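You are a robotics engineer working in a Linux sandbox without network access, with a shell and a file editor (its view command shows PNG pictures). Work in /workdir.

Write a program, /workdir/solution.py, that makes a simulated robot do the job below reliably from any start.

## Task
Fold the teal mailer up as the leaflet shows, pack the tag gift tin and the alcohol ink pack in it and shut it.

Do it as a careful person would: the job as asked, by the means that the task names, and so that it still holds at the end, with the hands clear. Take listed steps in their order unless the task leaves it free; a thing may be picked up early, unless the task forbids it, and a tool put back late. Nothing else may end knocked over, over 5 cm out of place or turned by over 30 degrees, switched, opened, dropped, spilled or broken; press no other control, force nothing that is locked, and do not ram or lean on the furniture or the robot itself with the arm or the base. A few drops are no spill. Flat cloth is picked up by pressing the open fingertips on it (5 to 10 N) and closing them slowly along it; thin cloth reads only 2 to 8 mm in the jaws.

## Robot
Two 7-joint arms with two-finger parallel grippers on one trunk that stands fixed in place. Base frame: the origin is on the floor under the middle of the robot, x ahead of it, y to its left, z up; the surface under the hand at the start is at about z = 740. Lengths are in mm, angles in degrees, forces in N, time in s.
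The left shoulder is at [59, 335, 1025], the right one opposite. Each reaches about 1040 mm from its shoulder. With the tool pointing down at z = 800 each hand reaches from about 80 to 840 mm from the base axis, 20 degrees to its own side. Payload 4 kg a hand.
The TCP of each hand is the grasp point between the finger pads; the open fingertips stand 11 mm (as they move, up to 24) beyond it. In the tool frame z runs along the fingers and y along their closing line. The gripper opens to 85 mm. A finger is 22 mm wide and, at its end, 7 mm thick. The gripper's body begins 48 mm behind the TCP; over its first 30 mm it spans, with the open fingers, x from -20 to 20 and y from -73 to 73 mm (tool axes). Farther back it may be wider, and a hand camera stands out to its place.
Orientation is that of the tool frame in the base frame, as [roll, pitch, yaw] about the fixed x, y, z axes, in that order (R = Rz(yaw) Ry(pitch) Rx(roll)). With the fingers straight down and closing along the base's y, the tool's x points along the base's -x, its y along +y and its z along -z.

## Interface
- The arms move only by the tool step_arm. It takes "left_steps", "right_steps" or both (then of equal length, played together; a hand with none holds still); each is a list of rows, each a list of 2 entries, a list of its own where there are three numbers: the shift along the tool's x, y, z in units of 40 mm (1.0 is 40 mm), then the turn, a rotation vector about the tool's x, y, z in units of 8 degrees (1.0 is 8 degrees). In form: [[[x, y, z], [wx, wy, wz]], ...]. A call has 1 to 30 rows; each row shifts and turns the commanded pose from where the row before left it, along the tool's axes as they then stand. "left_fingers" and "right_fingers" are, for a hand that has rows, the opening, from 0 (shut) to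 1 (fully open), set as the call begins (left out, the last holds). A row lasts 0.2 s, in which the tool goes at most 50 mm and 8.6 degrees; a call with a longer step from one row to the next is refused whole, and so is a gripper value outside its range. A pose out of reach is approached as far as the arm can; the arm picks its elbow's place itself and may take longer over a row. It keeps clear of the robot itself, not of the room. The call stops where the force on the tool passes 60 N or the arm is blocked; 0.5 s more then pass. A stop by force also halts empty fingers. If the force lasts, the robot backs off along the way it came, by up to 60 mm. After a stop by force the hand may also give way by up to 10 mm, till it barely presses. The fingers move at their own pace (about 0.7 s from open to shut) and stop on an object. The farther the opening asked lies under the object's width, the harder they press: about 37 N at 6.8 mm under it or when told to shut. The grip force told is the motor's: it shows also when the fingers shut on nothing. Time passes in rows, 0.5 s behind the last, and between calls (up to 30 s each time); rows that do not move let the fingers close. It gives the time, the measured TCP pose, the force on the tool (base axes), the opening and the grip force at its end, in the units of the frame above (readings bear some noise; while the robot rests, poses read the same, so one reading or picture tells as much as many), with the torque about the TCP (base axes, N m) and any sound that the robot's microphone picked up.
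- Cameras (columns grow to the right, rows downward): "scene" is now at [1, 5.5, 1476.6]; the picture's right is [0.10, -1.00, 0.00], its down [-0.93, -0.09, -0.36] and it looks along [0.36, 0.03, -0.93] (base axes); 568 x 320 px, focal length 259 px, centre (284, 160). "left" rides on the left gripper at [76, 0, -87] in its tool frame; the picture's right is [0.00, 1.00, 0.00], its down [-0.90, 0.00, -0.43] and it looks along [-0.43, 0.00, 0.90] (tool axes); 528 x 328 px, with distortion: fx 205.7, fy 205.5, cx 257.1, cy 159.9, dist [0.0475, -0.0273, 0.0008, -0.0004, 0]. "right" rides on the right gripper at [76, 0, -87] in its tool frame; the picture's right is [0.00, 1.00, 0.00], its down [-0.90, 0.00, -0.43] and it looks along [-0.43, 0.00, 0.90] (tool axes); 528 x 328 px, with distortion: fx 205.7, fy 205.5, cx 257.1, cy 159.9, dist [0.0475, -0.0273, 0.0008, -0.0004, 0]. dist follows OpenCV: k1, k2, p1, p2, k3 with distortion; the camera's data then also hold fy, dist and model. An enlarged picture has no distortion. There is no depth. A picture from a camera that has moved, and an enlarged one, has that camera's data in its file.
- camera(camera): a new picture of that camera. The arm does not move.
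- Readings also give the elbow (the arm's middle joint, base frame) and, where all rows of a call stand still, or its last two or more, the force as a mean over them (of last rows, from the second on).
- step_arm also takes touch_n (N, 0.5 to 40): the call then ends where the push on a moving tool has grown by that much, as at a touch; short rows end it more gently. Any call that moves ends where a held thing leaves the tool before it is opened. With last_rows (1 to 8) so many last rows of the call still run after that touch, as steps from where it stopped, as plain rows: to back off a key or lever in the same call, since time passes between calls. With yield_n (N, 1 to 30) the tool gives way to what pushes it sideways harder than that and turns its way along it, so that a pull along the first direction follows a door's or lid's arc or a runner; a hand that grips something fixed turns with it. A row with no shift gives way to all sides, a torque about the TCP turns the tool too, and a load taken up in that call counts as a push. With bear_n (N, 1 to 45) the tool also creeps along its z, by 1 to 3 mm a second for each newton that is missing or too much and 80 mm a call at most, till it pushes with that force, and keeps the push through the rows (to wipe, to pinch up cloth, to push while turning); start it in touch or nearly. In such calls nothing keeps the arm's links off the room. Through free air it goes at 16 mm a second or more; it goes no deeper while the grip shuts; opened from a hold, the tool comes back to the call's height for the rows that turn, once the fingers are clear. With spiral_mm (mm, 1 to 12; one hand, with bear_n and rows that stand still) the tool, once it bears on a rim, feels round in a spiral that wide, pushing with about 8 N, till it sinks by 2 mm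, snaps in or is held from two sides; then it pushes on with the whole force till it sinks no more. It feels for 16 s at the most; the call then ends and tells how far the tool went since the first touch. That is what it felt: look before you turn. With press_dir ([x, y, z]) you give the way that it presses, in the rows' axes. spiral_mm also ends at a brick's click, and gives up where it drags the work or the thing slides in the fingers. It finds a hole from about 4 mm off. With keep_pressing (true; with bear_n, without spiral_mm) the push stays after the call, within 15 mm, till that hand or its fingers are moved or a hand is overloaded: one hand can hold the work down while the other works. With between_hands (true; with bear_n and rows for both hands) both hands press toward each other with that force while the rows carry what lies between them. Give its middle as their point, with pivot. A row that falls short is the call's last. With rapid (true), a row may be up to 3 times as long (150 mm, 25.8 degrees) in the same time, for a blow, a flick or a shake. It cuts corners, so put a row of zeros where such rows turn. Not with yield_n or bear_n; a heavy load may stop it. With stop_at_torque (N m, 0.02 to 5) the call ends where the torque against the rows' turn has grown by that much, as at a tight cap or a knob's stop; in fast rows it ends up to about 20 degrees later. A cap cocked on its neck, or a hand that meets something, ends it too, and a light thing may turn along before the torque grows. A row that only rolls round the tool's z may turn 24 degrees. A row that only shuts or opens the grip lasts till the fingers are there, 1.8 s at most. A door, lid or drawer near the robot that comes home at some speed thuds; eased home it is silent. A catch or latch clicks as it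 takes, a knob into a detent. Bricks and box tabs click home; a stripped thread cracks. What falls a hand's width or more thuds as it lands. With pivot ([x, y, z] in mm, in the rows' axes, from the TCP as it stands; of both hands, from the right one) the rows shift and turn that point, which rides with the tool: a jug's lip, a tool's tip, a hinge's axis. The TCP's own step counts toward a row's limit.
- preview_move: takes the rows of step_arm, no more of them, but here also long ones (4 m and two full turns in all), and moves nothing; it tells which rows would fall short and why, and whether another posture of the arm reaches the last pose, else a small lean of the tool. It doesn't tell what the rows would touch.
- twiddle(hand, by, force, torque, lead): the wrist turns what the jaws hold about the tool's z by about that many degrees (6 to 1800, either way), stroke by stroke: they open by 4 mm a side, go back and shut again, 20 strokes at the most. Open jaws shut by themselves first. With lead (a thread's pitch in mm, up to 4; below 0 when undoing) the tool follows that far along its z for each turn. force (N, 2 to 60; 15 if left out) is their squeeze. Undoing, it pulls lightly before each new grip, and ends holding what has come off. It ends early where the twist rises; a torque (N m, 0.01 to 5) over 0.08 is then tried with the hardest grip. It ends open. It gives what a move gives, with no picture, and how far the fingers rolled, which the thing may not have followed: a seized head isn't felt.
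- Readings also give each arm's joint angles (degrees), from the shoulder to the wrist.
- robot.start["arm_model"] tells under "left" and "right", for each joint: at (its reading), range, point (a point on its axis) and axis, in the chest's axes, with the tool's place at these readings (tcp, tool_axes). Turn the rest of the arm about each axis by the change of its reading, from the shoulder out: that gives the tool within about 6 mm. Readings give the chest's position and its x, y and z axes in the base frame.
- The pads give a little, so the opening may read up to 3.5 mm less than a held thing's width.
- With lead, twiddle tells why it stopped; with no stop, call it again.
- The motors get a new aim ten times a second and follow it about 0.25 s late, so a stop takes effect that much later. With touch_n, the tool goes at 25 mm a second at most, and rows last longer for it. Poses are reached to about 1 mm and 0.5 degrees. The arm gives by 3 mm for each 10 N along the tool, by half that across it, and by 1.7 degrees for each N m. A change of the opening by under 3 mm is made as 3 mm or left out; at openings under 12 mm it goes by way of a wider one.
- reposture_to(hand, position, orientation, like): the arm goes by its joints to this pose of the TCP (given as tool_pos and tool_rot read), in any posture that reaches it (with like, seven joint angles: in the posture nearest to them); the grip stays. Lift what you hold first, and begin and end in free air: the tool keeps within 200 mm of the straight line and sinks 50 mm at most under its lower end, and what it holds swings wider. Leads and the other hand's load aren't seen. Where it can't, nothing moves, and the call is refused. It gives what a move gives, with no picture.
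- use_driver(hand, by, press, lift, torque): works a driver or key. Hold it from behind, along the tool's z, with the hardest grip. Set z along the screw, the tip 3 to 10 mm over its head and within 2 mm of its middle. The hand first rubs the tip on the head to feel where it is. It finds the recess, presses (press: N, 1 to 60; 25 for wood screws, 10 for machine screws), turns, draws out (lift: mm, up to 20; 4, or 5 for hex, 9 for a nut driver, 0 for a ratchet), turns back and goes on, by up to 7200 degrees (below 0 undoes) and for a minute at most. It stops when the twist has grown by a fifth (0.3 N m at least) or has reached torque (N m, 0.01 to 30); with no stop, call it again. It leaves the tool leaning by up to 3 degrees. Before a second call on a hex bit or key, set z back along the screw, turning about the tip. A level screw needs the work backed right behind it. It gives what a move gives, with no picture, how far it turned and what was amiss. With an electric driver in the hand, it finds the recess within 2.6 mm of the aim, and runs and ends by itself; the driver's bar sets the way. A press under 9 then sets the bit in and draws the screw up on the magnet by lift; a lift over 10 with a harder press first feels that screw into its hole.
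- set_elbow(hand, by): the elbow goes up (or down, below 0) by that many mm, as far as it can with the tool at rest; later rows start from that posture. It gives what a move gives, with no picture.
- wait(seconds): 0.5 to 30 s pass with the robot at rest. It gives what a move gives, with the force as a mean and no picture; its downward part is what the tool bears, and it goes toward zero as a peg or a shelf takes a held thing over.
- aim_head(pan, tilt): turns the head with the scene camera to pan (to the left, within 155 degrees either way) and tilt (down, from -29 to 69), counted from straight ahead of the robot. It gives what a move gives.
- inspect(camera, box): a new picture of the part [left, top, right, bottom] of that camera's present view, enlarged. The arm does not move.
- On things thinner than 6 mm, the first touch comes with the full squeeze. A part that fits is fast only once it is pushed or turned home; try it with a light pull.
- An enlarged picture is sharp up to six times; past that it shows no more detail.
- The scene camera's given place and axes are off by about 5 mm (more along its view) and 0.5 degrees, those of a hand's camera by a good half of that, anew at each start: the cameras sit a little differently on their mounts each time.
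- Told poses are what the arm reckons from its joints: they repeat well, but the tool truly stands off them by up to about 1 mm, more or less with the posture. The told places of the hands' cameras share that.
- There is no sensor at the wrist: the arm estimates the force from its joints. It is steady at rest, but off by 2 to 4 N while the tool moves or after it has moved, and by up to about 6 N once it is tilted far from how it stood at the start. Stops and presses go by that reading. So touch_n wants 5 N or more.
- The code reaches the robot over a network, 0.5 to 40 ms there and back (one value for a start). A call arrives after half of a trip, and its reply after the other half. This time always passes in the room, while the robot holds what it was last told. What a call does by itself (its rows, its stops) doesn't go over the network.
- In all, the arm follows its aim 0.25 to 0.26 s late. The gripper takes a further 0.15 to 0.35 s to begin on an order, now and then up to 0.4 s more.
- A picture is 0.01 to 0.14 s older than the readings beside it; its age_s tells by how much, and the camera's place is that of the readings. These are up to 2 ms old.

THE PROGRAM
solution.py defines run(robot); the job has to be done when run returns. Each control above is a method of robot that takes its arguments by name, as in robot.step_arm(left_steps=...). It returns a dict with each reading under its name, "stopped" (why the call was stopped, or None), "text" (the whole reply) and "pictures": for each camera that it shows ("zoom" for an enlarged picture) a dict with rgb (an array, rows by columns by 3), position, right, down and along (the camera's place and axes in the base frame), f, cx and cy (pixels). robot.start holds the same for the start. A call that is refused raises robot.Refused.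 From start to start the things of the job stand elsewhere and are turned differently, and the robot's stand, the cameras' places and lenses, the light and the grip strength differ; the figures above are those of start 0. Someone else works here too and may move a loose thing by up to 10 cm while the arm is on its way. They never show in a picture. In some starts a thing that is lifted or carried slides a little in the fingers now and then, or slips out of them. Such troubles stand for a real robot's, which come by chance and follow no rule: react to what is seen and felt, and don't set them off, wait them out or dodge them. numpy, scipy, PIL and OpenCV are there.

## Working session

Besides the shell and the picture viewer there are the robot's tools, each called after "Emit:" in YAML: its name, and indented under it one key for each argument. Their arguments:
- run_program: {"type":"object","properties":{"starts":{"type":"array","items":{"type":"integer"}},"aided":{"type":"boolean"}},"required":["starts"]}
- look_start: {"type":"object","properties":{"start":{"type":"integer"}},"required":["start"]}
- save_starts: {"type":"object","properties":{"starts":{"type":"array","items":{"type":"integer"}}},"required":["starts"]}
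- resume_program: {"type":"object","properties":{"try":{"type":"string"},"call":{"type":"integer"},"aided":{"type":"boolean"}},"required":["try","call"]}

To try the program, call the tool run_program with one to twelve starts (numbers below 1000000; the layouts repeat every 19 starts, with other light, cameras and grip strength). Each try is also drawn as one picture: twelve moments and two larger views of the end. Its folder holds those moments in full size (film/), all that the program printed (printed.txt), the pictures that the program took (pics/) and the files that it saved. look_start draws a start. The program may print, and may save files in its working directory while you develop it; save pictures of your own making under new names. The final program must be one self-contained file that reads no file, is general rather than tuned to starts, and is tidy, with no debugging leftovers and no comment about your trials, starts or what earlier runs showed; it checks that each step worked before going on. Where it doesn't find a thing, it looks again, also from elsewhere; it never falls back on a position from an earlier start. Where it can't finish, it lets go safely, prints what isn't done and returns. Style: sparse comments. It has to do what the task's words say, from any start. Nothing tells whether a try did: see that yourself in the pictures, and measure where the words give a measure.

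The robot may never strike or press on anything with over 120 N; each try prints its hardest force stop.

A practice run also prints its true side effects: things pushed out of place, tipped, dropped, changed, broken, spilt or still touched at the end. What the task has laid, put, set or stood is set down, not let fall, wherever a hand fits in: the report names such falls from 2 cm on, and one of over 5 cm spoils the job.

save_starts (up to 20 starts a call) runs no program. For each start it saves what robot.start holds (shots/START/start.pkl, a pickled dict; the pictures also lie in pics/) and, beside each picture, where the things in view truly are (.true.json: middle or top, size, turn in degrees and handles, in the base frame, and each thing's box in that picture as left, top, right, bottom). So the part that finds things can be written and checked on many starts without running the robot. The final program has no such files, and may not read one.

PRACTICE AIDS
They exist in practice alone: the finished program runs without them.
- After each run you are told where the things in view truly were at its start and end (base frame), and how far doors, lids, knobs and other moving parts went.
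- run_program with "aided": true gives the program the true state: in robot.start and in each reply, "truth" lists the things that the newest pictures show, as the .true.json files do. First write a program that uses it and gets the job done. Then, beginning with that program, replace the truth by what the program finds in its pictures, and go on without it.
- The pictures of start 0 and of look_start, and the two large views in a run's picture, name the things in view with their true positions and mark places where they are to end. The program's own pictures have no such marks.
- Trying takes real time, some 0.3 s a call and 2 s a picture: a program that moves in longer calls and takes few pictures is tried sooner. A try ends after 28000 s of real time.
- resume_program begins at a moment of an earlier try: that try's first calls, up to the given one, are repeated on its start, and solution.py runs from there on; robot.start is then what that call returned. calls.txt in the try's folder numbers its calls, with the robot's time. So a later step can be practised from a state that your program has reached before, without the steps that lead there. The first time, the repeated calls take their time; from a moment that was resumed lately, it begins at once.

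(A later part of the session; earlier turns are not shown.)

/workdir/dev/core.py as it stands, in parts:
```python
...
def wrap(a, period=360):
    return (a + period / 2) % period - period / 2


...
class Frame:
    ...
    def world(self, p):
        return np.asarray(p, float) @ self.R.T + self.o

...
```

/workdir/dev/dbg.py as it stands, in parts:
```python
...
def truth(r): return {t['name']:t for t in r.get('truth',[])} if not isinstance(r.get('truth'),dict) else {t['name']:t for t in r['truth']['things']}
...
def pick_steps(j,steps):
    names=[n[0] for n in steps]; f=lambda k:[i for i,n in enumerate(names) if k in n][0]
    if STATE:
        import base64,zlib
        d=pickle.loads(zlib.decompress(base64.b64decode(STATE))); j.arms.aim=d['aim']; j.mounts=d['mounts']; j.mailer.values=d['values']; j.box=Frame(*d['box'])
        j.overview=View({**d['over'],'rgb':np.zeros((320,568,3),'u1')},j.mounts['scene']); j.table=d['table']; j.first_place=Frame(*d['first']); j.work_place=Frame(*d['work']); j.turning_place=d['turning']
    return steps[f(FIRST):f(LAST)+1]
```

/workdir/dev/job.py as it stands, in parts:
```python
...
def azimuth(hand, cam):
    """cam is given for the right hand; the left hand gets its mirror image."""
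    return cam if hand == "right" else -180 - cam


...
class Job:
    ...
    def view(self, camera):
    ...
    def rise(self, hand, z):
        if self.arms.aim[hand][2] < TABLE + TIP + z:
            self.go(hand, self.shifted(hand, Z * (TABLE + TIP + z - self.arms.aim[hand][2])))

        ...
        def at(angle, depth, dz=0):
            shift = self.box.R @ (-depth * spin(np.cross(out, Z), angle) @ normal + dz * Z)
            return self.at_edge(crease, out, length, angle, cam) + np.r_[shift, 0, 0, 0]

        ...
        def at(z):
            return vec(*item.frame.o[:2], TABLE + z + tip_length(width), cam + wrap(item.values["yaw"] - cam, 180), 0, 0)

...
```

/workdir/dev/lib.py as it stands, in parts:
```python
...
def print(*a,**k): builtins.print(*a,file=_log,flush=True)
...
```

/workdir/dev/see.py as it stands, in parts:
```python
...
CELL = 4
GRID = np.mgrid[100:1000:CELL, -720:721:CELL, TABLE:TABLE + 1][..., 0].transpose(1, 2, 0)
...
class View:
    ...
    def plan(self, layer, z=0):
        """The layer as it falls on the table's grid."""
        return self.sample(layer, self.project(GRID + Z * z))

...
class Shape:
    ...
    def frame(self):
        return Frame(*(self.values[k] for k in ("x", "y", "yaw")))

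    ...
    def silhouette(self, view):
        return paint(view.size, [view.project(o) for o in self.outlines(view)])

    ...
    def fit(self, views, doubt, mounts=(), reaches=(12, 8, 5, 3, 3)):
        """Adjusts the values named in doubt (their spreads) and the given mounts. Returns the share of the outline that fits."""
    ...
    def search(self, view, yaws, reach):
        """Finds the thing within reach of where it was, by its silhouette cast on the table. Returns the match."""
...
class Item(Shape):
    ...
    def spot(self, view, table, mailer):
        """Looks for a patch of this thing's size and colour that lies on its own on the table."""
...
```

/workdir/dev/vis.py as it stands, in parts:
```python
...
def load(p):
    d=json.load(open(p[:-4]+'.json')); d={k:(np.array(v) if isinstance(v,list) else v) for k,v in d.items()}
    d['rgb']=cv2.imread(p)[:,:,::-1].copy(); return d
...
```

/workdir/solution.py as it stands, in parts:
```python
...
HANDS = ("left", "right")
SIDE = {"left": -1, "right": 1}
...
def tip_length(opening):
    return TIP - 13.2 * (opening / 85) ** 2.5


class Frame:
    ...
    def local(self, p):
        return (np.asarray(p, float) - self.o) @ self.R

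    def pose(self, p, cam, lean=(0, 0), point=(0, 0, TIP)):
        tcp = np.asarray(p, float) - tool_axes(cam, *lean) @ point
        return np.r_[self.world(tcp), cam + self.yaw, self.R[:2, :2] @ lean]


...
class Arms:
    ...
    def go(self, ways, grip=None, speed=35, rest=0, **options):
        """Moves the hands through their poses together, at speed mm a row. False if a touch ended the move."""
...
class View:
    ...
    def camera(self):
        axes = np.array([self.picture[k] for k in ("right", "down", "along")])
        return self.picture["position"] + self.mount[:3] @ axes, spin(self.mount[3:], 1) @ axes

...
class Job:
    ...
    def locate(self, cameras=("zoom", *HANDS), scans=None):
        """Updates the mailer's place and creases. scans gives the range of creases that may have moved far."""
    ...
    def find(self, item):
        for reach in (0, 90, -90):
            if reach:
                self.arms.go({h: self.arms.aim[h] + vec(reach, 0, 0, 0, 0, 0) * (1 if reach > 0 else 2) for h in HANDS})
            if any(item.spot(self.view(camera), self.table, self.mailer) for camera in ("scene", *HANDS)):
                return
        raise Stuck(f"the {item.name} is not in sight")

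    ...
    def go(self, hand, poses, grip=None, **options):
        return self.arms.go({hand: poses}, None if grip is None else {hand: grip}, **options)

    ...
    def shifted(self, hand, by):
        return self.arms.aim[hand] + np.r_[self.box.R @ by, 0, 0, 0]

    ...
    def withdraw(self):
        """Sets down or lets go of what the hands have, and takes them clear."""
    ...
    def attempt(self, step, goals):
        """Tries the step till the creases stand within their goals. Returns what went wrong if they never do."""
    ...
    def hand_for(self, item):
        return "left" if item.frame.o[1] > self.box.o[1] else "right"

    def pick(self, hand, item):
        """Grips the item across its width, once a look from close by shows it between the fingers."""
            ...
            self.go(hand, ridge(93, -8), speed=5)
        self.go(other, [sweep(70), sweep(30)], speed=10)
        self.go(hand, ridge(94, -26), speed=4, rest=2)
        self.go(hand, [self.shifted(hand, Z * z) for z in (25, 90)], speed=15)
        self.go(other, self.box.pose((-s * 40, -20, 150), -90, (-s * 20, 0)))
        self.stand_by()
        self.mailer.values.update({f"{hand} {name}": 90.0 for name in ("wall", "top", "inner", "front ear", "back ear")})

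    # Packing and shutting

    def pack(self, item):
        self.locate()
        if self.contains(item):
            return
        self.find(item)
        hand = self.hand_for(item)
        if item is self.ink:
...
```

View /workdir/view/a.png

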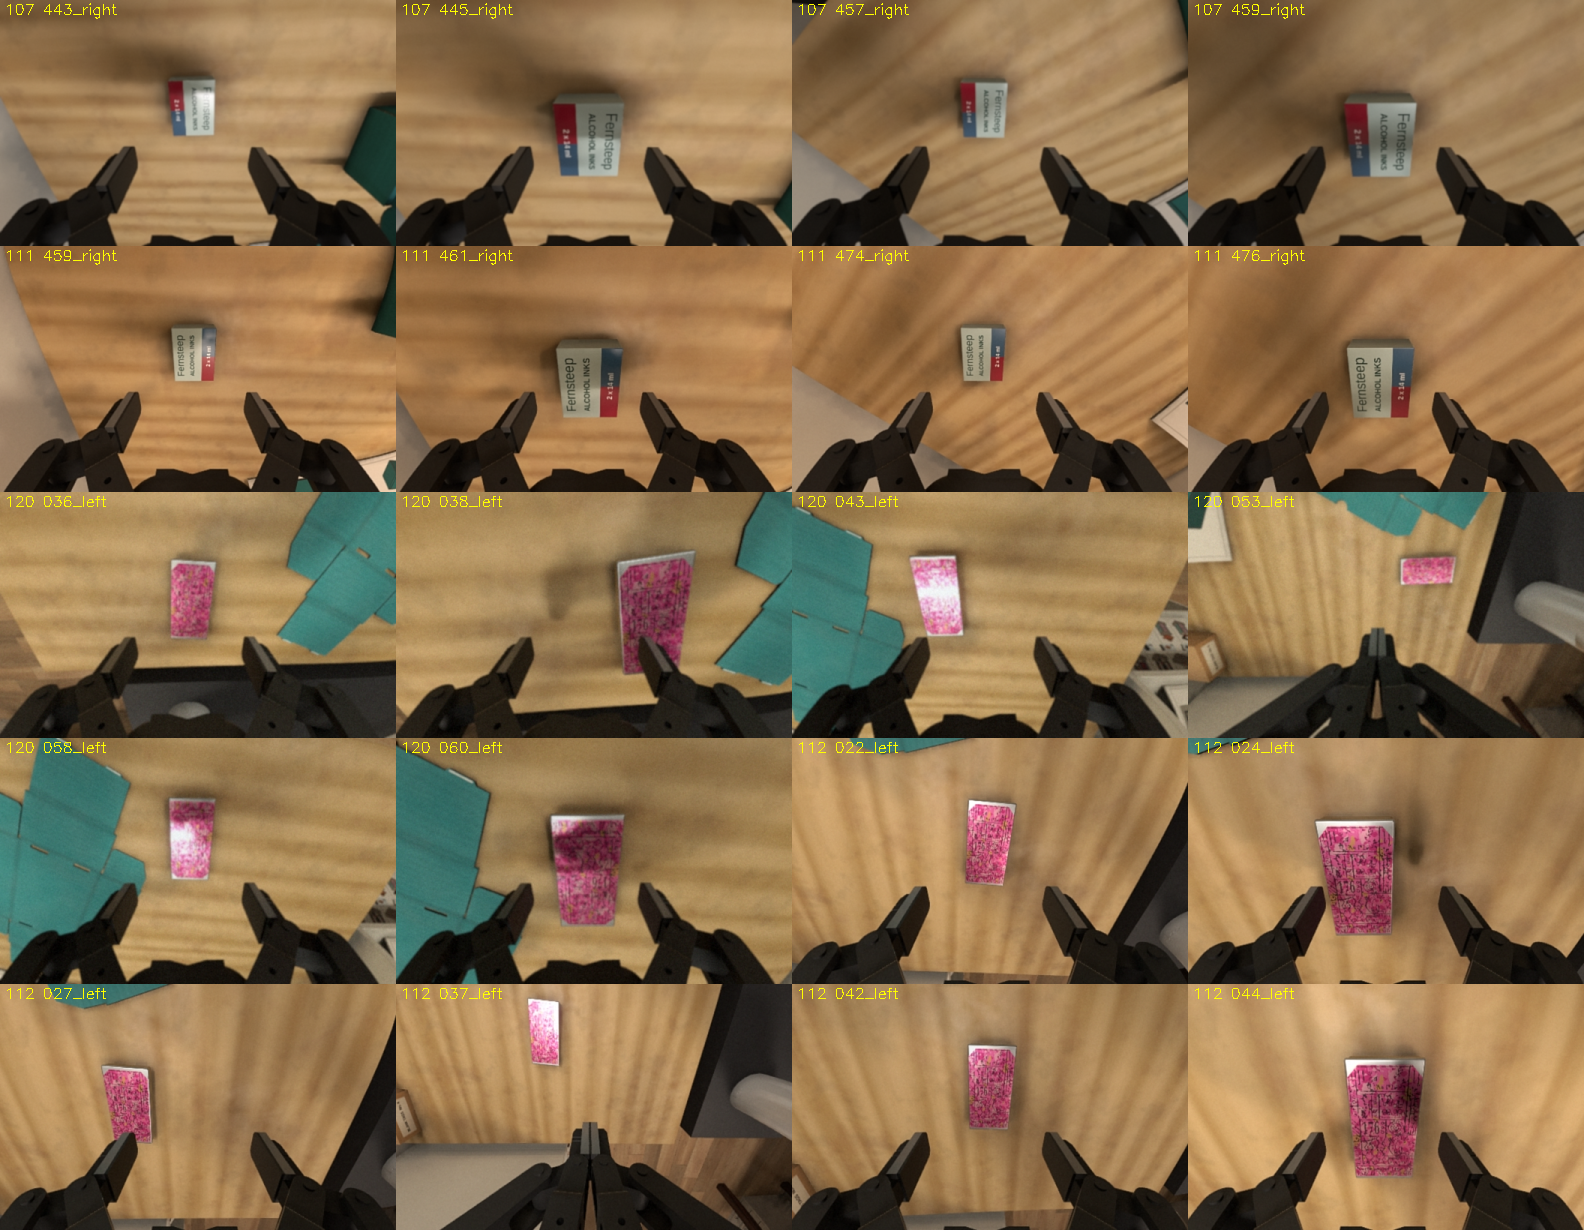

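```bash
cd /workdir && python3 - <<'E'
import sys; sys.path.insert(0,'dev'); from ed import ed
ed('see','''        """Looks for a patch of this thing's size and colour that lies on its own on the table."""
        height = self.size[2] / 2
        bare = view.wood | (cv2.dilate(mailer.silhouette(view), np.ones((5, 5))) > 0)
        patches = cv2.morphologyEx((view.plan(bare, height) < 0.5).astype("u1"), cv2.MORPH_OPEN, np.ones((3, 3)))
        count, labels, stats, _ = cv2.connectedComponentsWithStats(patches)
        pink, options = view.plan(view.pink, height), []
        for k in range(1, count):
            share, patch = stats[k, cv2.CC_STAT_AREA] * CELL ** 2 / (self.size[0] * self.size[1]), labels == k
            if 0.6 < share < 2.4 and table[patch].mean() > 0.7 and self.pink[0] <= pink[patch].mean() <= self.pink[1]:
                options.append((abs(np.log(share / 1.3)), *GRID[patch].mean(0)[:2]))
        if not options:
            return False
        self.values.update(zip("xy", min(options)[1:]), z=0.0)
        self.search(view, np.arange(0, 180, 6), 20)
        return self.fit([view], dict(x=10, y=10, yaw=8), reaches=(5, 3, 3)) > 0.45
''','''        """Looks for a patch on the table that has this thing's shape. Colour counts for less, as glare bleaches it."""
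        height = self.size[2] / 2
        hidden = cv2.dilate(mailer.silhouette(view), np.ones((5, 5))) > 0
        patches = cv2.morphologyEx((view.plan(view.wood | hidden, height) < 0.5).astype("u1"), cv2.MORPH_OPEN, np.ones((3, 3)))
        count, labels, stats, _ = cv2.connectedComponentsWithStats(patches)
        pink, best, found = view.plan(view.pink, height), 0.6, None
        for k in range(1, count):
            share, patch = stats[k, cv2.CC_STAT_AREA] * CELL ** 2 / (self.size[0] * self.size[1]), labels == k
            if 0.6 < share < 2.4 and table[patch].mean() > 0.7:
                self.values.update(zip("xy", GRID[patch].mean(0)))
                self.search(view, np.arange(0, 180, 6), 20)
                self.fit([view], dict(x=10, y=10, yaw=8), reaches=(5, 3, 3))
                cover = view.plan(self.silhouette(view) & ~hidden, height) > 0.5
                match = (cover & patch).sum() / (cover | patch).sum() - 0.3 * abs(pink[patch].mean() - self.pink)
                log('  patch', self.name, self.frame.o[:2], 'match %.2f pink %.2f' % (match, pink[patch].mean()))  #D
                if match > best:
                    best, found = match, dict(self.values)
        self.values.update(found or {})
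        return bool(found)
''','dict(x=450.0, y=0.0, yaw=0.0, z=0.0)','dict(x=450.0, y=0.0, yaw=0.0)',
'frame.world(Z * (self.values["z"] + self.size[2] / 2))','frame.world(Z * self.size[2] / 2)',
'''        before = self.frame.o
        share = self.fit([view], dict(x=10, y=10, yaw=8))
''','''        before = self.frame.o
        self.fit([view], dict(x=10, y=10, yaw=8))
''',"log('  stays %.2f q%.2f' % (1 - view.wood[self.silhouette(view) > 0].mean(), share)","log('  stays %.2f' % (1 - view.wood[self.silhouette(view) > 0].mean())")
ed('job','pink=(0, 0.3)','pink=0.1','pink=(0.35, 1)','pink=0.7',
'''        (width, height), cam = item.size[1:], azimuth(hand, -180) - 90
''','''        (width, height), handy = item.size[1:], azimuth(hand, -180) - 90
''','''            self.rise(hand, 90)
            before = at(105)
''','''            self.rise(hand, 90)
            cam = handy + wrap(item.values["yaw"] - handy, 180)
            before = at(105)
''','''np.linalg.norm(at(105)[:2] - before[:2]) < 15''','''np.linalg.norm(at(105) - before) < 18''')
E
sed -n 278,356p dev/job.py; python3 - <<'E'
import pickle,numpy as np
R=pickle.load(open('/workdir/dev/spot.pkl','rb'))
A=np.array([r[1:] for r in R]); sc=np.array(['scene' in r[0] for r in R])
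mi=A[:,5]-.3*abs(A[:,3]-.1); mt=A[:,7]-.3*abs(A[:,3]-.7)
for n,m in (('scene',sc),('hand',~sc)):
    for k,mm in (('left things',(A[:,1]>200)&(np.maximum(mi,mt)>.5)),('right things',(A[:,1]<-200)&(np.maximum(mi,mt)>.5)),('middle',abs(A[:,1])<=200)):
        if (m&mm).any(): print(n,k,(m&mm).sum(),'pink',np.percentile(A[m&mm,3],[0,5,50,95,100]).round(2),'ink',np.percentile(mi[m&mm],[0,2,50,98,100]).round(2),'tin',np.percentile(mt[m&mm],[0,2,50,98,100]).round(2))
E
```

```text
    def pick(self, hand, item):
        """Grips the item across its width, once a look from close by shows it between the fingers."""
        (width, height), handy = item.size[1:], azimuth(hand, -180) - 90

        def at(z):
            return vec(*item.frame.o[:2], TABLE + z + tip_length(width), cam + wrap(item.values["yaw"] - cam, 180), 0, 0)

        for _ in range(6):
            self.rise(hand, 90)
            cam = handy + wrap(item.values["yaw"] - handy, 180)
            before = at(105)
            self.go(hand, before, 85)
            if not item.spot(self.view(hand), self.table, self.mailer):
                raise Stuck(f"the {item.name} is not where it was")
            compare_item(item)  #D
            if np.linalg.norm(at(105) - before) < 18:
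                self.go(hand, [at(90), at(height + 8)])
                if item.stays(self.view(hand)):
                    compare_item(item)  #D
                    break
        else:
            raise Stuck(f"the {item.name} does not lie still")
        if not self.go(hand, at(item.grip_height), speed=15, touch_n=12):
            raise Stuck(f"the fingers came down on the {item.name}")
        self.go(hand, [], width - 8, rest=5)
        self.check_grip(hand, item)
        self.arms.holding = hand

    def check_grip(self, hand, item):
        log('  grip', self.arms.opening(hand), self.arms.last[hand + '_grip_force'])  #D
        if abs(self.arms.opening(hand) - item.size[1]) > 4.5:
            raise Stuck(f"the {item.name} is not held")

    def set_down(self, hand, item, at, floor, opening):
        """Lowers the item along at(height of its underside) till it rests, and opens the fingers."""
        self.check_grip(hand, item)
        for z in np.arange(floor + 1, floor - 12, -3):
            self.go(hand, at(z), speed=4, rest=2)
            show(self.arms, self.box, 'down %.0f' % z, [hand])  #D
            if self.lag(hand)[2] > 1.7:
                break
        self.arms.holding = None
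        self.go(hand, [], opening, rest=3)

    def clear_table(self):
        """Sets the items aside where they lie in the way of the blank or the hands."""
        self.stand_by(0, -180)
        self.locate()
        frames = [self.box, *between([*self.route(self.first_place), self.work_place])]
        rims = [*self.mailer.rims]
        swept = [f.world(rim) for f in frames for rim in rims]
        swept.append(self.work_place.world(np.c_[rectangle(-285, 285, -75, 50), np.zeros(4)]))
        free = cv2.distanceTransform(1 - paint(GRID.shape[:2], map(cells, swept)), cv2.DIST_L2, 5) * CELL
        inland = cv2.distanceTransform(self.table.astype("u1"), cv2.DIST_L2, 5) * CELL
        for item in (self.ink, self.tin):
            self.find(item)
            corners = np.vstack(item.outlines(self.overview))
            log('  room for', item.name, View.sample(free, cells(corners)).min())  #D
            if View.sample(free, cells(corners)).min() > 14:
                continue
            hand, half = self.hand_for(item), item.size[1] / 2
            spots = GRID[(cv2.erode(free, np.ones((item.size[0] // CELL, 1))) > half + 25) & (inland > 65) & (GRID[..., 0] < 600)]
            if not len(spots):
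                raise Stuck(f"there is no room for the {item.name}")
            spot = spots[np.argmin(np.linalg.norm(spots - item.frame.o, axis=1))]
            self.pick(hand, item)
            cam = azimuth(hand, -180) - 90
            cam += wrap(-cam, 180) if self.arms.aim[hand][3] < cam else 180 + wrap(-cam, 180)

            def at(z):
                return vec(*spot[:2], TABLE + z + item.grip_height + tip_length(item.size[1]), cam, 0, 0)

            log('  spot', spot, cam, self.arms.aim[hand][3])  #D
            self.go(hand, [self.shifted(hand, 10 * Z), at(10)], speed=20)
            self.set_down(hand, item, at, 0, 75)
            self.stand_by(0, -180)

    # Sliding the blank
scene left things 116 pink [0.71 0.76 0.83 0.88 0.9 ] ink [0.35 0.35 0.43 0.58 0.59] tin [0.64 0.66 0.71 0.79 0.8 ]
scene right things 99 pink [0.05 0.09 0.11 0.14 0.15] ink [0.56 0.68 0.82 0.9  0.91] tin [0.33 0.34 0.42 0.49 0.51]
scene middle 23 pink [0.   0.   0.13 0.83 0.88] ink [0.23 0.24 0.39 0.71 0.73] tin [0.09 0.1  0.2  0.71 0.71]
hand left things 363 pink [0.08 0.31 0.83 0.88 0.92] ink [0.34 0.35 0.46 0.68 0.72] tin [0.35 0.71 0.86 0.96 0.98]
hand right things 374 pink [0.   0.06 0.14 0.17 0.18] ink [0.65 0.82 0.92 0.98 1.  ] tin [0.24 0.29 0.47 0.57 0.7 ]
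hand middle 24 pink [0.   0.   0.   0.87 0.89] ink [0.3  0.35 0.51 0.71 0.74] tin [0.14 0.17 0.5  0.93 0.94]
```

```bash
cd /workdir && sed -i 's/pink=0.7)/pink=0.75)/' dev/job.py && dev/mk
```

```text
(no output)
```

Emit:
run_program:
  starts: [107,123,124,109,120]

```text
start 107: the program ran to its end; ended at 732 s after 466 calls; force stops 0; side effects: none; picture: runs/085_start107/film.png
truly, at the start (base frame, mm): teal mailer middle [391.0, 36.0, 741.0], turned -118.0 degrees; tag gift tin middle [443.0, 396.0, 748.0], turned 112.0 degrees; teal mailer inside top [395.0, 34.0, 743.0], turned -118.0 degrees; alcohol ink pack middle [393.0, -314.0, 754.0], turned 53.0 degrees; teal mailer left inner wall middle [488.0, 215.0, 741.0], turned to 0.0 degrees (shut 90.0, open 0.0); teal mailer left wall top middle [470.0, 182.0, 741.0], turned to 0.0 degrees (shut 90.0, open 0.0); teal mailer left outer wall middle [452.0, 149.0, 741.0], turned to -0.0 degrees (shut 90.0, open 0.0); teal mailer right back ear middle [416.0, -108.0, 741.0], turned to 0.0 degrees (shut 90.0, open 0.0); teal mailer right lid wing middle [499.0, -144.0, 741.0], turned to 0.0 degrees (shut 90.0, open 0.0); teal mailer left front ear middle [367.0, 180.0, 741.0], turned to -0.0 degrees (shut 90.0, open 0.0); teal mailer left back ear middle [525.0, 95.0, 741.0], turned to 0.0 degrees (shut 90.0, open 0.0); teal mailer right outer wall middle [331.0, -76.0, 741.0], turned to -0.0 degrees (shut 90.0, open 0.0); teal mailer right wall top middle [313.0, -110.0, 741.0], turned to 0.0 degrees (shut 90.0, open 0.0); teal mailer back wall middle [472.0, -7.0, 741.0], turned to -0.0 degrees (shut 90.0, open 0.0); teal mailer right inner wall middle [295.0, -142.0,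 741.0], turned to 0.0 degrees (shut 90.0, open 0.0); teal mailer lid middle [550.0, -49.0, 741.0], turned to -0.0 degrees (shut 90.0, open 0.0)
truly, at the end (base frame, mm): teal mailer middle [470.0, 1.0, 741.0], turned -90.0 degrees; teal mailer left wall top middle [470.0, 91.0, 811.0], turned to 85.0 degrees (shut 90.0, open 0.0); teal mailer right wall top middle [470.0, -89.0, 811.0], turned to 86.1 degrees (shut 90.0, open 0.0); teal mailer left outer wall middle [470.0, 95.0, 776.0], turned to 89.7 degrees (shut 90.0, open 0.0); teal mailer right outer wall middle [470.0, -92.0, 776.0], turned to 89.7 degrees (shut 90.0, open 0.0); teal mailer left lid wing middle [472.0, 84.0, 783.0], turned to 88.1 degrees (shut 90.0, open 0.0); teal mailer right lid wing middle [472.0, -82.0, 783.0], turned to 88.1 degrees (shut 90.0, open 0.0); teal mailer right front ear middle [438.0, -89.0, 775.0], turned to 89.5 degrees (shut 90.0, open 0.0); teal mailer left inner wall middle [470.0, 88.0, 777.0], turned to 95.4 degrees (shut 90.0, open 0.0); teal mailer right inner wall middle [470.0, -86.0, 777.0], turned to 94.3 degrees (shut 90.0, open 0.0); teal mailer lid middle [470.0, 1.0, 808.0], turned to 91.5 degrees (shut 90.0, open 0.0); teal mailer front wall middle [413.0, 1.0, 776.0], turned to 89.7 degrees (shut 90.0, open 0.0); teal mailer tuck flap middle [416.0, 1.0, 775.0], turned to 88.1 degrees (shut 90.0, open 0.0); teal mailer back wall middle [526.0, 1.0, 776.0], turned to 90.7 degrees (shut 90.0, open 0.0)
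truly, parts that move: teal mailer left inner wall turns from 90 (shut) to 0 (open) degrees: 0 at the start, 0 to 154.3 on the way, 95.4 at the end; teal mailer left wall top turns from 90 (shut) to 0 (open) degrees: 0 at the start, -0.6 to 89.5 on the way, 85 at the end; teal mailer left outer wall turns from 90 (shut) to 0 (open) degrees: -0 at the start, -1.1 to 90.5 on the way, 89.7 at the end; teal mailer right back ear turns from 90 (shut) to 0 (open) degrees: 0 at the start, -39.8 to 144.5 on the way, 89.5 at the end; teal mailer right lid wing turns from 90 (shut) to 0 (open) degrees: 0 at the start, 0 to 95.4 on the way, 88.1 at the end; teal mailer left front ear turns from 90 (shut) to 0 (open) degrees: -0 at the start, -35.3 to 148.3 on the way, 89.5 at the end; teal mailer left back ear turns from 90 (shut) to 0 (open) degrees: 0 at the start, -39.8 to 144.1 on the way, 89.5 at the end; teal mailer right outer wall turns from 90 (shut) to 0 (open) degrees: -0 at the start, -0.9 to 90.4 on the way, 89.7 at the end

start 123: the program ran to its end; ended at 709 s after 443 calls; force stops 0; side effects: none; picture: runs/085_start123/film.png
truly, at the start (base frame, mm): teal mailer middle [510.0, 47.0, 741.0], turned -51.0 degrees; tag gift tin middle [492.0, 387.0, 748.0], turned 127.0 degrees; teal mailer inside top [513.0, 50.0, 743.0], turned -51.0 degrees; alcohol ink pack middle [495.0, -405.0, 754.0], turned -34.0 degrees; teal mailer left lid wing middle [581.0, 245.0, 741.0], turned to 0.0 degrees (shut 90.0, open 0.0); teal mailer left back ear middle [506.0, 193.0, 741.0], turned to 0.0 degrees (shut 90.0, open 0.0); teal mailer right front ear middle [514.0, -98.0, 741.0], turned to -0.0 degrees (shut 90.0, open 0.0); teal mailer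 left inner wall middle [381.0, 204.0, 741.0], turned to 0.0 degrees (shut 90.0, open 0.0); teal mailer left wall top middle [405.0, 176.0, 741.0], turned to 0.0 degrees (shut 90.0, open 0.0); teal mailer left outer wall middle [429.0, 146.0, 741.0], turned to -0.0 degrees (shut 90.0, open 0.0); teal mailer right wall top middle [615.0, -81.0, 741.0], turned to 0.0 degrees (shut 90.0, open 0.0); teal mailer right inner wall middle [639.0, -109.0, 741.0], turned to 0.0 degrees (shut 90.0, open 0.0); teal mailer right outer wall middle [591.0, -51.0, 741.0], turned to -0.0 degrees (shut 90.0, open 0.0); teal mailer lid middle [649.0, 162.0, 741.0], turned to -0.0 degrees (shut 90.0, open 0.0); teal mailer front wall middle [440.0, -10.0, 741.0], turned to 0.0 degrees (shut 90.0, open 0.0); teal mailer back wall middle [580.0, 105.0, 741.0], turned to -0.0 degrees (shut 90.0, open 0.0)
truly, at the end (base frame, mm): teal mailer middle [515.0, 7.0, 741.0], turned -91.0 degrees; teal mailer left wall top middle [516.0, 97.0, 811.0], turned to 84.1 degrees (shut 90.0, open 0.0); teal mailer right wall top middle [514.0, -83.0, 811.0], turned to 85.6 degrees (shut 90.0, open 0.0); teal mailer left outer wall middle [516.0, 101.0, 776.0], turned to 89.7 degrees (shut 90.0, open 0.0); teal mailer left lid wing middle [518.0, 90.0, 783.0], turned to 88.1 degrees (shut 90.0, open 0.0); teal mailer left inner wall middle [516.0, 94.0, 777.0], turned to 96.2 degrees (shut 90.0, open 0.0); teal mailer right outer wall middle [514.0, -86.0, 776.0], turned to 89.7 degrees (shut 90.0, open 0.0); teal mailer right lid wing middle [516.0, -76.0, 783.0], turned to 88.1 degrees (shut 90.0, open 0.0); teal mailer right inner wall middle [514.0, -80.0, 777.0], turned to 94.7 degrees (shut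 90.0, open 0.0); teal mailer lid middle [516.0, 7.0, 809.0], turned to 91.5 degrees (shut 90.0, open 0.0); teal mailer front wall middle [459.0, 8.0, 776.0], turned to 89.9 degrees (shut 90.0, open 0.0); teal mailer tuck flap middle [462.0, 8.0, 776.0], turned to 88.1 degrees (shut 90.0, open 0.0); teal mailer back wall middle [572.0, 7.0, 776.0], turned to 90.4 degrees (shut 90.0, open 0.0)
truly, parts that move: teal mailer left lid wing turns from 90 (shut) to 0 (open) degrees: 0 at the start, -1.1 to 94.8 on the way, 88.1 at the end; teal mailer left back ear turns from 90 (shut) to 0 (open) degrees: 0 at the start, -42.7 to 144.5 on the way, 89.5 at the end; teal mailer right front ear turns from 90 (shut) to 0 (open) degrees: -0 at the start, -42.8 to 148.4 on the way, 89.5 at the end; teal mailer left inner wall turns from 90 (shut) to 0 (open) degrees: 0 at the start, 0 to 154.4 on the way, 96.2 at the end; teal mailer left wall top turns from 90 (shut) to 0 (open) degrees: 0 at the start, -0.6 to 88.5 on the way, 84.1 at the end; teal mailer left outer wall turns from 90 (shut) to 0 (open) degrees: -0 at the start, -3.1 to 90.5 on the way, 89.7 at the end; teal mailer right wall top turns from 90 (shut) to 0 (open) degrees: 0 at the start, -0.4 to 88.8 on the way, 85.6 at the end; teal mailer right inner wall turns from 90 (shut) to 0 (open) degrees: 0 at the start, 0 to 154.3 on the way, 94.7 at the end

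start 124: the program ran to its end; ended at 762 s after 485 calls; force stops 0; side effects: none; picture: runs/085_start124/film.png
truly, at the start (base frame, mm): teal mailer middle [390.0, 22.0, 741.0], turned -80.0 degrees; tag gift tin middle [386.0, 326.0, 748.0], turned -40.0 degrees; teal mailer inside top [393.0, 23.0, 743.0], turned -80.0 degrees; alcohol ink pack middle [401.0, -374.0, 754.0], turned -28.0 degrees; teal mailer left back ear middle [458.0, 151.0, 741.0], turned to 0.0 degrees (shut 90.0, open 0.0); teal mailer left lid wing middle [549.0, 159.0, 741.0], turned to 0.0 degrees (shut 90.0, open 0.0); teal mailer left inner wall middle [355.0, 222.0, 741.0], turned to 0.0 degrees (shut 90.0, open 0.0); teal mailer left wall top middle [361.0, 185.0, 741.0], turned to 0.0 degrees (shut 90.0, open 0.0); teal mailer right wall top middle [418.0, -141.0, 741.0], turned to 0.0 degrees (shut 90.0, open 0.0); teal mailer right outer wall middle [411.0, -104.0, 741.0], turned to -0.0 degrees (shut 90.0, open 0.0); teal mailer right inner wall middle [424.0, -178.0, 741.0], turned to 0.0 degrees (shut 90.0, open 0.0); teal mailer left outer wall middle [368.0, 148.0, 741.0], turned to -0.0 degrees (shut 90.0, open 0.0); teal mailer right back ear middle [498.0, -76.0, 741.0], turned to 0.0 degrees (shut 90.0, open 0.0); teal mailer right front ear middle [321.0, -107.0, 741.0], turned to -0.0 degrees (shut 90.0, open 0.0); teal mailer lid middle [567.0, 53.0, 741.0], turned to -0.0 degrees (shut 90.0, open 0.0); teal mailer back wall middle [479.0, 38.0, 741.0], turned to -0.0 degrees (shut 90.0, open 0.0)
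truly, at the end (base frame, mm): teal mailer middle [481.0, 5.0, 741.0], turned -89.0 degrees; teal mailer left wall top middle [479.0, 95.0, 811.0], turned to 84.6 degrees (shut 90.0, open 0.0); teal mailer right wall top middle [483.0, -85.0, 811.0], turned to 86.0 degrees (shut 90.0, open 0.0); teal mailer left outer wall middle [479.0, 98.0, 776.0], turned to 89.7 degrees (shut 90.0, open 0.0); teal mailer left lid wing middle [481.0, 88.0, 783.0], turned to 88.1 degrees (shut 90.0, open 0.0); teal mailer left inner wall middle [479.0, 92.0, 777.0], turned to 95.8 degrees (shut 90.0, open 0.0); teal mailer right outer wall middle [483.0, -88.0, 776.0], turned to 89.7 degrees (shut 90.0, open 0.0); teal mailer right lid wing middle [485.0, -78.0, 783.0], turned to 88.1 degrees (shut 90.0, open 0.0); teal mailer right inner wall middle [483.0, -82.0, 777.0], turned to 94.3 degrees (shut 90.0, open 0.0); teal mailer lid middle [482.0, 5.0, 809.0], turned to 91.5 degrees (shut 90.0, open 0.0); teal mailer tuck flap middle [428.0, 4.0, 776.0], turned to 88.1 degrees (shut 90.0, open 0.0); teal mailer front wall middle [425.0, 4.0, 776.0], turned to 90.0 degrees (shut 90.0, open 0.0); teal mailer back wall middle [537.0, 6.0, 776.0], turned to 90.4 degrees (shut 90.0, open 0.0)
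truly, parts that move: teal mailer left back ear turns from 90 (shut) to 0 (open) degrees: 0 at the start, -40 to 144.6 on the way, 89.5 at the end; teal mailer left lid wing turns from 90 (shut) to 0 (open) degrees: 0 at the start, -0.7 to 94.7 on the way, 88.1 at the end; teal mailer left inner wall turns from 90 (shut) to 0 (open) degrees: 0 at the start, 0 to 154.4 on the way, 95.8 at the end; teal mailer left wall top turns from 90 (shut) to 0 (open) degrees: 0 at the start, -0.6 to 89 on the way, 84.6 at the end; teal mailer right wall top turns from 90 (shut) to 0 (open) degrees: 0 at the start, -0.3 to 89.4 on the way, 86 at the end; teal mailer right outer wall turns from 90 (shut) to 0 (open) degrees: -0 at the start, -1.4 to 90.4 on the way, 89.7 at the end; teal mailer right inner wall turns from 90 (shut) to 0 (open) degrees: 0 at the start, 0 to 154.3 on the way, 94.3 at the end; teal mailer left outer wall turns from 90 (shut) to 0 (open) degrees: -0 at the start, -1.9 to 90.5 on the way, 89.7 at the end

start 109: the program ran to its end; ended at 923 s after 571 calls; force stops 0; side effects: none; picture: runs/085_start109/film.png
truly, at the start (base frame, mm): teal mailer middle [501.0, -71.0, 742.0], turned -169.0 degrees; tag gift tin middle [496.0, 270.0, 748.0], turned -32.0 degrees; teal mailer inside top [501.0, -75.0, 743.0], turned -169.0 degrees; alcohol ink pack middle [393.0, -383.0, 754.0], turned -28.0 degrees; teal mailer left front ear middle [597.0, 38.0, 742.0], turned to -0.0 degrees (shut 90.0, open 0.0); teal mailer front wall middle [484.0, 18.0, 742.0], turned to -0.0 degrees (shut 90.0, open 0.0); teal mailer tuck flap middle [549.0, -333.0, 742.0], turned to 0.0 degrees (shut 90.0, open 0.0); teal mailer lid middle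 [534.0, -248.0, 741.0], turned to 0.0 degrees (shut 90.0, open 0.0); teal mailer right lid wing middle [428.0, -268.0, 741.0], turned to 0.0 degrees (shut 90.0, open 0.0); teal mailer right front ear middle [371.0, -4.0, 742.0], turned to -0.0 degrees (shut 90.0, open 0.0); teal mailer left lid wing middle [639.0, -228.0, 742.0], turned to 0.0 degrees (shut 90.0, open 0.0); teal mailer left outer wall middle [626.0, -47.0, 742.0], turned to 0.0 degrees (shut 90.0, open 0.0); teal mailer left wall top middle [664.0, -41.0, 742.0], turned to 0.0 degrees (shut 90.0, open 0.0); teal mailer back wall middle [517.0, -160.0, 742.0], turned to -0.0 degrees (shut 90.0, open 0.0); mailer leaflet middle [847.0, 101.0, 873.0], turned -93.0 degrees; teal mailer left inner wall middle [700.0, -34.0, 742.0], turned to 0.0 degrees (shut 90.0, open 0.0)
truly, at the end (base frame, mm): teal mailer middle [479.0, 6.0, 741.0], turned -88.0 degrees; teal mailer left wall top middle [476.0, 96.0, 811.0], turned to 85.1 degrees (shut 90.0, open 0.0); teal mailer right wall top middle [481.0, -84.0, 811.0], turned to 85.9 degrees (shut 90.0, open 0.0); teal mailer left outer wall middle [476.0, 100.0, 776.0], turned to 89.6 degrees (shut 90.0, open 0.0); teal mailer left lid wing middle [478.0, 89.0, 783.0], turned to 88.8 degrees (shut 90.0, open 0.0); teal mailer left inner wall middle [476.0, 93.0, 777.0], turned to 94.7 degrees (shut 90.0, open 0.0); teal mailer right outer wall middle [482.0, -87.0, 776.0], turned to 89.6 degrees (shut 90.0, open 0.0); teal mailer right front ear middle [450.0, -85.0, 775.0], turned to 89.5 degrees (shut 90.0, open 0.0); teal mailer right lid wing middle [483.0, -76.0, 783.0], turned to 88.8 degrees (shut 90.0, open 0.0); teal mailer right inner wall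 middle [481.0, -80.0, 777.0], turned to 93.8 degrees (shut 90.0, open 0.0); teal mailer lid middle [480.0, 6.0, 809.0], turned to 91.5 degrees (shut 90.0, open 0.0); teal mailer tuck flap middle [425.0, 5.0, 776.0], turned to 88.1 degrees (shut 90.0, open 0.0); teal mailer front wall middle [422.0, 4.0, 776.0], turned to 89.9 degrees (shut 90.0, open 0.0); teal mailer back wall middle [535.0, 8.0, 776.0], turned to 90.4 degrees (shut 90.0, open 0.0)
truly, parts that move: teal mailer left front ear turns from 90 (shut) to 0 (open) degrees: -0 at the start, -37.9 to 147.7 on the way, 89.5 at the end; teal mailer front wall turns from 90 (shut) to 0 (open) degrees: -0 at the start, -0 to 149.5 on the way, 89.9 at the end; teal mailer tuck flap turns from 90 (shut) to 0 (open) degrees: 0 at the start, -0.1 to 107.9 on the way, 88.1 at the end; teal mailer lid turns from 90 (shut) to 0 (open) degrees: 0 at the start, -6.8 to 91.5 on the way, 91.5 at the end; teal mailer right lid wing turns from 90 (shut) to 0 (open) degrees: 0 at the start, 0 to 95.4 on the way, 88.8 at the end; teal mailer right front ear turns from 90 (shut) to 0 (open) degrees: -0 at the start, -37.9 to 147.9 on the way, 89.5 at the end; teal mailer left lid wing turns from 90 (shut) to 0 (open) degrees: 0 at the start, -0.2 to 93.9 on the way, 88.8 at the end; teal mailer left outer wall turns from 90 (shut) to 0 (open) degrees: 0 at the start, -2.5 to 90.5 on the way, 89.6 at the end

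start 120: the program ran to its end; ended at 808 s after 510 calls; force stops 0; side effects: none; picture: runs/085_start120/film.png
truly, at the start (base frame, mm): teal mailer middle [455.0, 28.0, 741.0], turned 154.0 degrees; tag gift tin middle [332.0, 317.0, 748.0], turned 175.0 degrees; teal mailer inside top [453.0, 24.0, 743.0], turned 154.0 degrees; alcohol ink pack middle [437.0, -321.0, 754.0], turned 22.0 degrees; teal mailer left lid wing middle [471.0, -181.0, 741.0], turned to 0.0 degrees (shut 90.0, open 0.0); teal mailer front wall middle [495.0, 109.0, 741.0], turned to 0.0 degrees (shut 90.0, open 0.0); teal mailer right front ear middle [392.0, 160.0, 741.0], turned to -0.0 degrees (shut 90.0, open 0.0); teal mailer left back ear middle [518.0, -104.0, 741.0], turned to 0.0 degrees (shut 90.0, open 0.0); teal mailer tuck flap middle [336.0, -210.0, 741.0], turned to -0.0 degrees (shut 90.0, open 0.0); teal mailer lid middle [374.0, -134.0, 741.0], turned to -0.0 degrees (shut 90.0, open 0.0); teal mailer left front ear middle [598.0, 57.0, 741.0], turned to -0.0 degrees (shut 90.0, open 0.0); teal mailer back wall middle [414.0, -54.0, 741.0], turned to -0.0 degrees (shut 90.0, open 0.0); teal mailer right outer wall middle [340.0, 85.0, 741.0], turned to -0.0 degrees (shut 90.0, open 0.0); teal mailer left wall top middle [603.0, -46.0, 741.0], turned to 0.0 degrees (shut 90.0, open 0.0); teal mailer left outer wall middle [569.0, -29.0, 741.0], turned to -0.0 degrees (shut 90.0, open 0.0); teal mailer right wall top middle [306.0, 102.0, 741.0], turned to 0.0 degrees (shut 90.0, open 0.0)
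truly, at the end (base frame, mm): teal mailer middle [476.0, 1.0, 741.0], turned -89.0 degrees; teal mailer right wall top middle [478.0, -90.0, 811.0], turned to 86.4 degrees (shut 90.0, open 0.0); teal mailer left wall top middle [474.0, 91.0, 811.0], turned to 84.7 degrees (shut 90.0, open 0.0); teal mailer right outer wall middle [478.0, -93.0, 776.0], turned to 89.6 degrees (shut 90.0, open 0.0); teal mailer right front ear middle [447.0, -90.0, 775.0], turned to 89.5 degrees (shut 90.0, open 0.0); teal mailer left outer wall middle [474.0, 94.0, 776.0], turned to 89.7 degrees (shut 90.0, open 0.0); teal mailer right lid wing middle [480.0, -82.0, 783.0], turned to 88.7 degrees (shut 90.0, open 0.0); teal mailer left lid wing middle [477.0, 83.0, 783.0], turned to 88.3 degrees (shut 90.0, open 0.0); teal mailer left front ear middle [443.0, 90.0, 775.0], turned to 89.5 degrees (shut 90.0, open 0.0); teal mailer right inner wall middle [478.0, -86.0, 777.0], turned to 93.4 degrees (shut 90.0, open 0.0); teal mailer left inner wall middle [474.0, 87.0, 777.0], turned to 95.4 degrees (shut 90.0, open 0.0); teal mailer lid middle [477.0, 1.0, 809.0], turned to 91.5 degrees (shut 90.0, open 0.0); teal mailer tuck flap middle [423.0, 0.0, 776.0], turned to 88.1 degrees (shut 90.0, open 0.0); teal mailer front wall middle [420.0, -1.0, 776.0], turned to 89.9 degrees (shut 90.0, open 0.0); teal mailer back wall middle [532.0, 2.0, 776.0], turned to 90.3 degrees (shut 90.0, open 0.0)
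truly, parts that move: teal mailer left lid wing turns from 90 (shut) to 0 (open) degrees: 0 at the start, -0.2 to 93.3 on the way, 88.3 at the end; teal mailer front wall turns from 90 (shut) to 0 (open) degrees: 0 at the start, 0 to 151.5 on the way, 89.9 at the end; teal mailer right front ear turns from 90 (shut) to 0 (open) degrees: -0 at the start, -45.9 to 147.6 on the way, 89.5 at the end; teal mailer left back ear turns from 90 (shut) to 0 (open) degrees: 0 at the start, -35.2 to 144.9 on the way, 89.5 at the end; teal mailer tuck flap turns from 90 (shut) to 0 (open) degrees: -0 at the start, -0.5 to 108.1 on the way, 88.1 at the end; teal mailer lid turns from 90 (shut) to 0 (open) degrees: -0 at the start, -8.4 to 91.5 on the way, 91.5 at the end; teal mailer left front ear turns from 90 (shut) to 0 (open) degrees: -0 at the start, -45.9 to 148 on the way, 89.5 at the end; teal mailer back wall turns from 90 (shut) to 0 (open) degrees: -0 at the start, -0 to 150 on the way, 90.3 at the end
```

```bash
cd /workdir && dev/lg - "STUCK|TEXT|ELBOW|REFUSED|patch.*match 0.[56]" | grep -v "click" | cut -c1-200; for d in runs/085*; do echo $d $(grep " pry " $d/log.txt | awk '{print $2 $3}' | sed 's/dz//' | uniq -c | tr -s ' \n' ' '); done; dev/mk 085_start107 "packing the alc"; grep -A3 "== end" runs/085_start107/log.txt; tail -5 runs/085_start107/calls.txt
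```

```text
#### 085_start107
 ELBOW t=315.8 left [352. 482. 1286.1]
 patch tag gift tin [449.3 397.5] match 0.69 pink 0.84
#### 085_start109
 TEXT t=38.4 stopped in row 5 (left hand): the held thing left the tool; the commanded pose is now the measured one
STUCK stopped in row 5 (left hand): the held thing left the tool; the commanded pose is now the measured one
 ELBOW t=458.5 left [354.9 482. 1284.]
 TEXT t=787.0 stopped in row 5 (left hand): the held thing left the tool; the commanded pose is now the measured one
STUCK stopped in row 5 (left hand): the held thing left the tool; the commanded pose is now the measured one
 patch tag gift tin [516.8 343.2] match 0.69 pink 0.86
#### 085_start120
 ELBOW t=381.5 left [357.9 482.1 1280.]
#### 085_start123
 ELBOW t=3.5 left [224. 491.9 1377.]
#### 085_start124
 patch tag gift tin [390.8 329.4] match 0.69 pink 0.90
runs/085_start107 1 back 4 front 1 rightinner 1 rightwall 1 leftinner 1 leftwall
runs/085_start109 4 back 7 front 1 rightinner 1 rightwall 1 leftinner 1 leftwall
runs/085_start120 4 back 4 front 1 rightinner 1 rightwall 1 leftinner 1 leftwall
runs/085_start123 1 back 1 front 1 rightinner 1 rightwall 1 leftinner 1 leftwall
runs/085_start124 4 back 4 front 1 rightinner 1 rightwall 1 leftinner 1 leftwall
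085_start107 t 585.8 call [['367', '585.8', 's', 'step_arm']]
== end t=732.2
462 730.5 s step_arm
463 732.2 s step_arm
464 732.2 s inspect
465 732.3 s camera
466 732.3 s camera
```

```bash
cd /workdir && sed -n '/== clearing/,/== turning/p;/== packing the tag/,/== the wings/p' runs/085_start109/log.txt | grep -v "^   J\|V[0-9]" | cut -c1-150 | sed 's/  */ /g'; cat runs/085_start109/printed.txt; grep -n -B8 -A8 "STUCK" runs/082_start13/log.txt | cut -c1-150 | grep -v " J "; python3 - <<'E'
import pickle,numpy as np
np.set_printoptions(precision=0,suppress=True)
for r in ('085_start109','082_start13'):
    f=open('/workdir/runs/%s/rec.pkl'%r,'rb'); R=[]
    try:
        while 1: R.append(pickle.load(f))
    except EOFError: pass
    for i,x in enumerate(R):
        if x['stopped'] and 'held' in x['stopped']:
            for y in R[i-1:i+1]:
                for h,p in y['paths'].items(): print(r,'%.1f %.1f'%(y['t'],y['t1']),h,len(p)-1,p[0][:4],p[min(5,len(p)-1)][:4],p[-1][:4])
E
```

```text
== clearing the table t=25.9
 patch alcohol ink pack [ 394.3 -382.5] match 0.88 pink 0.12
 patch alcohol ink pack [483.5 275.5] match 0.42 pink 0.81
 room for alcohol ink pack 39.3004
 patch tag gift tin [ 412.9 -394.8] match 0.46 pink 0.12
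 patch tag gift tin [501.6 275.6] match 0.73 pink 0.81
 room for tag gift tin 0.0
 patch tag gift tin [493.9 272.6] match 0.87 pink 0.57
 item tag gift tin [493.9 272.6] 147 
 stays 0.93 [-1.4 0. 0. ]
 item tag gift tin [492.4 272.6] 148 
 grip 56.7 37.1
 spot [500. 340. 740.] 0.0 -32.47153750267205
 TEXT t=38.4 stopped in row 5 (left hand): the held thing left the tool; the commanded pose is now the measured one
STUCK stopped in row 5 (left hand): the held thing left the tool; the commanded pose is now the measured one
 patch alcohol ink pack [ 394.4 -382.6] match 0.86 pink 0.12
 patch alcohol ink pack [486.6 303.1] match 0.41 pink 0.82
 room for alcohol ink pack 39.177776
 patch tag gift tin [ 381.9 -376.9] match 0.47 pink 0.12
 patch tag gift tin [508.8 305.8] match 0.73 pink 0.82
 room for tag gift tin 0.0
 patch tag gift tin [500.3 307.1] match 0.93 pink 0.76
 item tag gift tin [500.3 307.1] 162 
 stays 0.94 [-0.2 1.4 0. ]
 item tag gift tin [500.1 308.5] 162 
 grip 56.7 37.6
 spot [508. 340. 740.] 0.0 -17.97691462055718
 grip 56.7 37.1
down 1 t=64.1 | l e[-0. -0.2 0.2] F[-0.1 -0.1 -0.2] w56.7 j33,6
down -2 t=65.2 | l e[-0.5 -0.4 2.3] F[-0.7 -0.1 3.3] w56.7 j33,6
== turning the blank t=71.7
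== packing the tag gift tin t=775.7
 contains tag gift tin 2921
 patch tag gift tin [517.2 341.3] match 0.74 pink 0.83
 patch tag gift tin [513.4 339.8] match 0.94 pink 0.83
 item tag gift tin [513.4 339.8] -0 
 stays 0.92 [1.5 1.2 0. ]
 item tag gift tin [514.9 341. ] 0 
 grip 56.7 37.2
 TEXT t=787.0 stopped in row 5 (left hand): the held thing left the tool; the commanded pose is now the measured one
STUCK stopped in row 5 (left hand): the held thing left the tool; the commanded pose is now the measured one
 contains tag gift tin 2958
 patch tag gift tin [516.8 343.2] match 0.69 pink 0.86
 patch tag gift tin [512.2 341.3] match 0.90 pink 0.84
 item tag gift tin [512.2 341.3] 1 
 stays 0.92 [1.8 0.6 0. ]
 item tag gift tin [514. 342.] 2 
 grip 57.0 36.8
 grip 57.0 37.5
 grip 57.0 36.9
down 32 t=820.2 | l e[-0.2 0.8 1.4] F[-0.9 -0.5 3.7] w57.0 j41,41
down 29 t=821.4 | l e[0. 0.8 4.1] F[-1.7 -0.3 8.1] w57.0 j41,41
 contains tag gift tin 6436
== the wings t=831.4
141-  V42 t=556 q0.87 (465 3 -88.6) err -0 1 0.4
142-  contains alcohol ink pack 0.0
143-  item alcohol ink pack [ 548.2 -365.3] 62 err [-0.8 -0.3] -0
144-  stays 0.97 q0.93 [ 0.2 -0.2  0. ]
145-  item alcohol ink pack [ 548.4 -365.5] 62 err [-0.6 -0.5] -0
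146-  grip 54.5 21.5
147-  TEXT t=571.2 heard: thud
148-  TEXT t=571.2 stopped in row 12 (right hand): the held thing left the tool; the commanded pose is now the measured one
149:STUCK stopped in row 12 (right hand): the held thing left the tool; the commanded pose is now the measured one
150-  V43 t=580 q0.88 (465 3 -88.6) err -0 1 0.4
151-  contains alcohol ink pack 0.0
152-  item alcohol ink pack [ 472.9 -366.2] 143 err [0.9 0.8] -0
153-  stays 0.98 q0.93 [ 0.5 -0.   0. ]
154-  item alcohol ink pack [ 473.4 -366.2] 143 err [1.4 0.8] -0
155-  grip 54.5 21.4
157-  set_elbow t=588.3 1.6 s [-0.5 -0.4  0.3 -0.2  0.   0.2]
085_start109 34.8 36.9 left 5 [492. 273. 765. -32.] [492. 273. 765. -32.] [492. 273. 765. -32.]
085_start109 36.9 38.4 left 6 [492. 273. 765. -32.] [498. 327. 775.  -6.] [500. 340. 775.   0.]
085_start109 783.2 785.5 left 5 [ 515.  341.  765. -180.] [ 515.  341.  765. -180.] [ 515.  341.  765. -180.]
085_start109 785.5 787.0 left 6 [ 515.  341.  765. -180.] [ 515.  341.  836. -180.] [ 515.  341.  850. -180.]
082_start13 566.5 568.3 right 6 [ 548. -365.  770. -298.] [ 548. -365.  841. -298.] [ 548. -365.  855. -298.]
082_start13 568.3 571.2 right 12 [ 548. -365.  855. -298.] [ 513. -366.  856. -261.] [ 462. -368.  857. -208.]
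```

```bash
cd /workdir && cat > dev/xdrop.py <<'E'

def where(job, item):
    t = truth(job.robot.camera(camera='scene')); 
    for c in HANDS:
        if item.name not in t: t = truth(job.robot.camera(camera=c))
    t = t.get(item.name)
    log('  WHERE', item.name, t and (job.box.local(t['centre']), wrap(t['yaw'] - job.box.yaw, 180), t.get('tilt')))
    return t


def drop(job, item, u, v=-20):
    job.locate(); job.find(item); hand = job.hand_for(item)
    cam, lean = (-90, (0, 0)) if item is job.ink else (azimuth(hand, -180), (0, -4))
    at = lambda z, u, v: job.box.pose((u, v, z + item.grip_height), cam, lean, (0, 0, tip_length(item.size[1])))
    job.pick(hand, item)
    job.go(hand, job.shifted(hand, 85 * Z), speed=15)
    job.go(hand, [at(88, SIDE[hand] * 230, -35), at(88, SIDE[hand] * u, v)], speed=25)
    job.arms.holding = None
    job.go(hand, [], 75, rest=4)
    job.withdraw()
    log('DROP', item.name, u); t = where(job, item); job.view('zoom')
    return t


def run(robot):
    job = Job(robot); pick_steps(job, [('finding',), ('packing the alc',), ('shutting',)])
    for name, u in PLAN:
        try:
            if u is None: log('RESULT', name, job.attempt(partial(job.pack, getattr(job, name)), {})); where(job, getattr(job, name))
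            else: drop(job, getattr(job, name), u)
        except Stuck as e:
            log('STUCK', name, u, e); job.withdraw()
E
cat > dev/xd <<'E'
#!/bin/bash
cd /workdir; dev/mk 085_start107 "packing the alc" >/dev/null; cat dev/xdrop.py >> solution.py; echo "PLAN=$1" >> solution.py
E
chmod +x dev/xd; dev/xd "[('tin',165),('ink',135),('tin',140),('ink',115),('tin',115),('ink',100),('tin',100)]"
```

```text
(no output)
```

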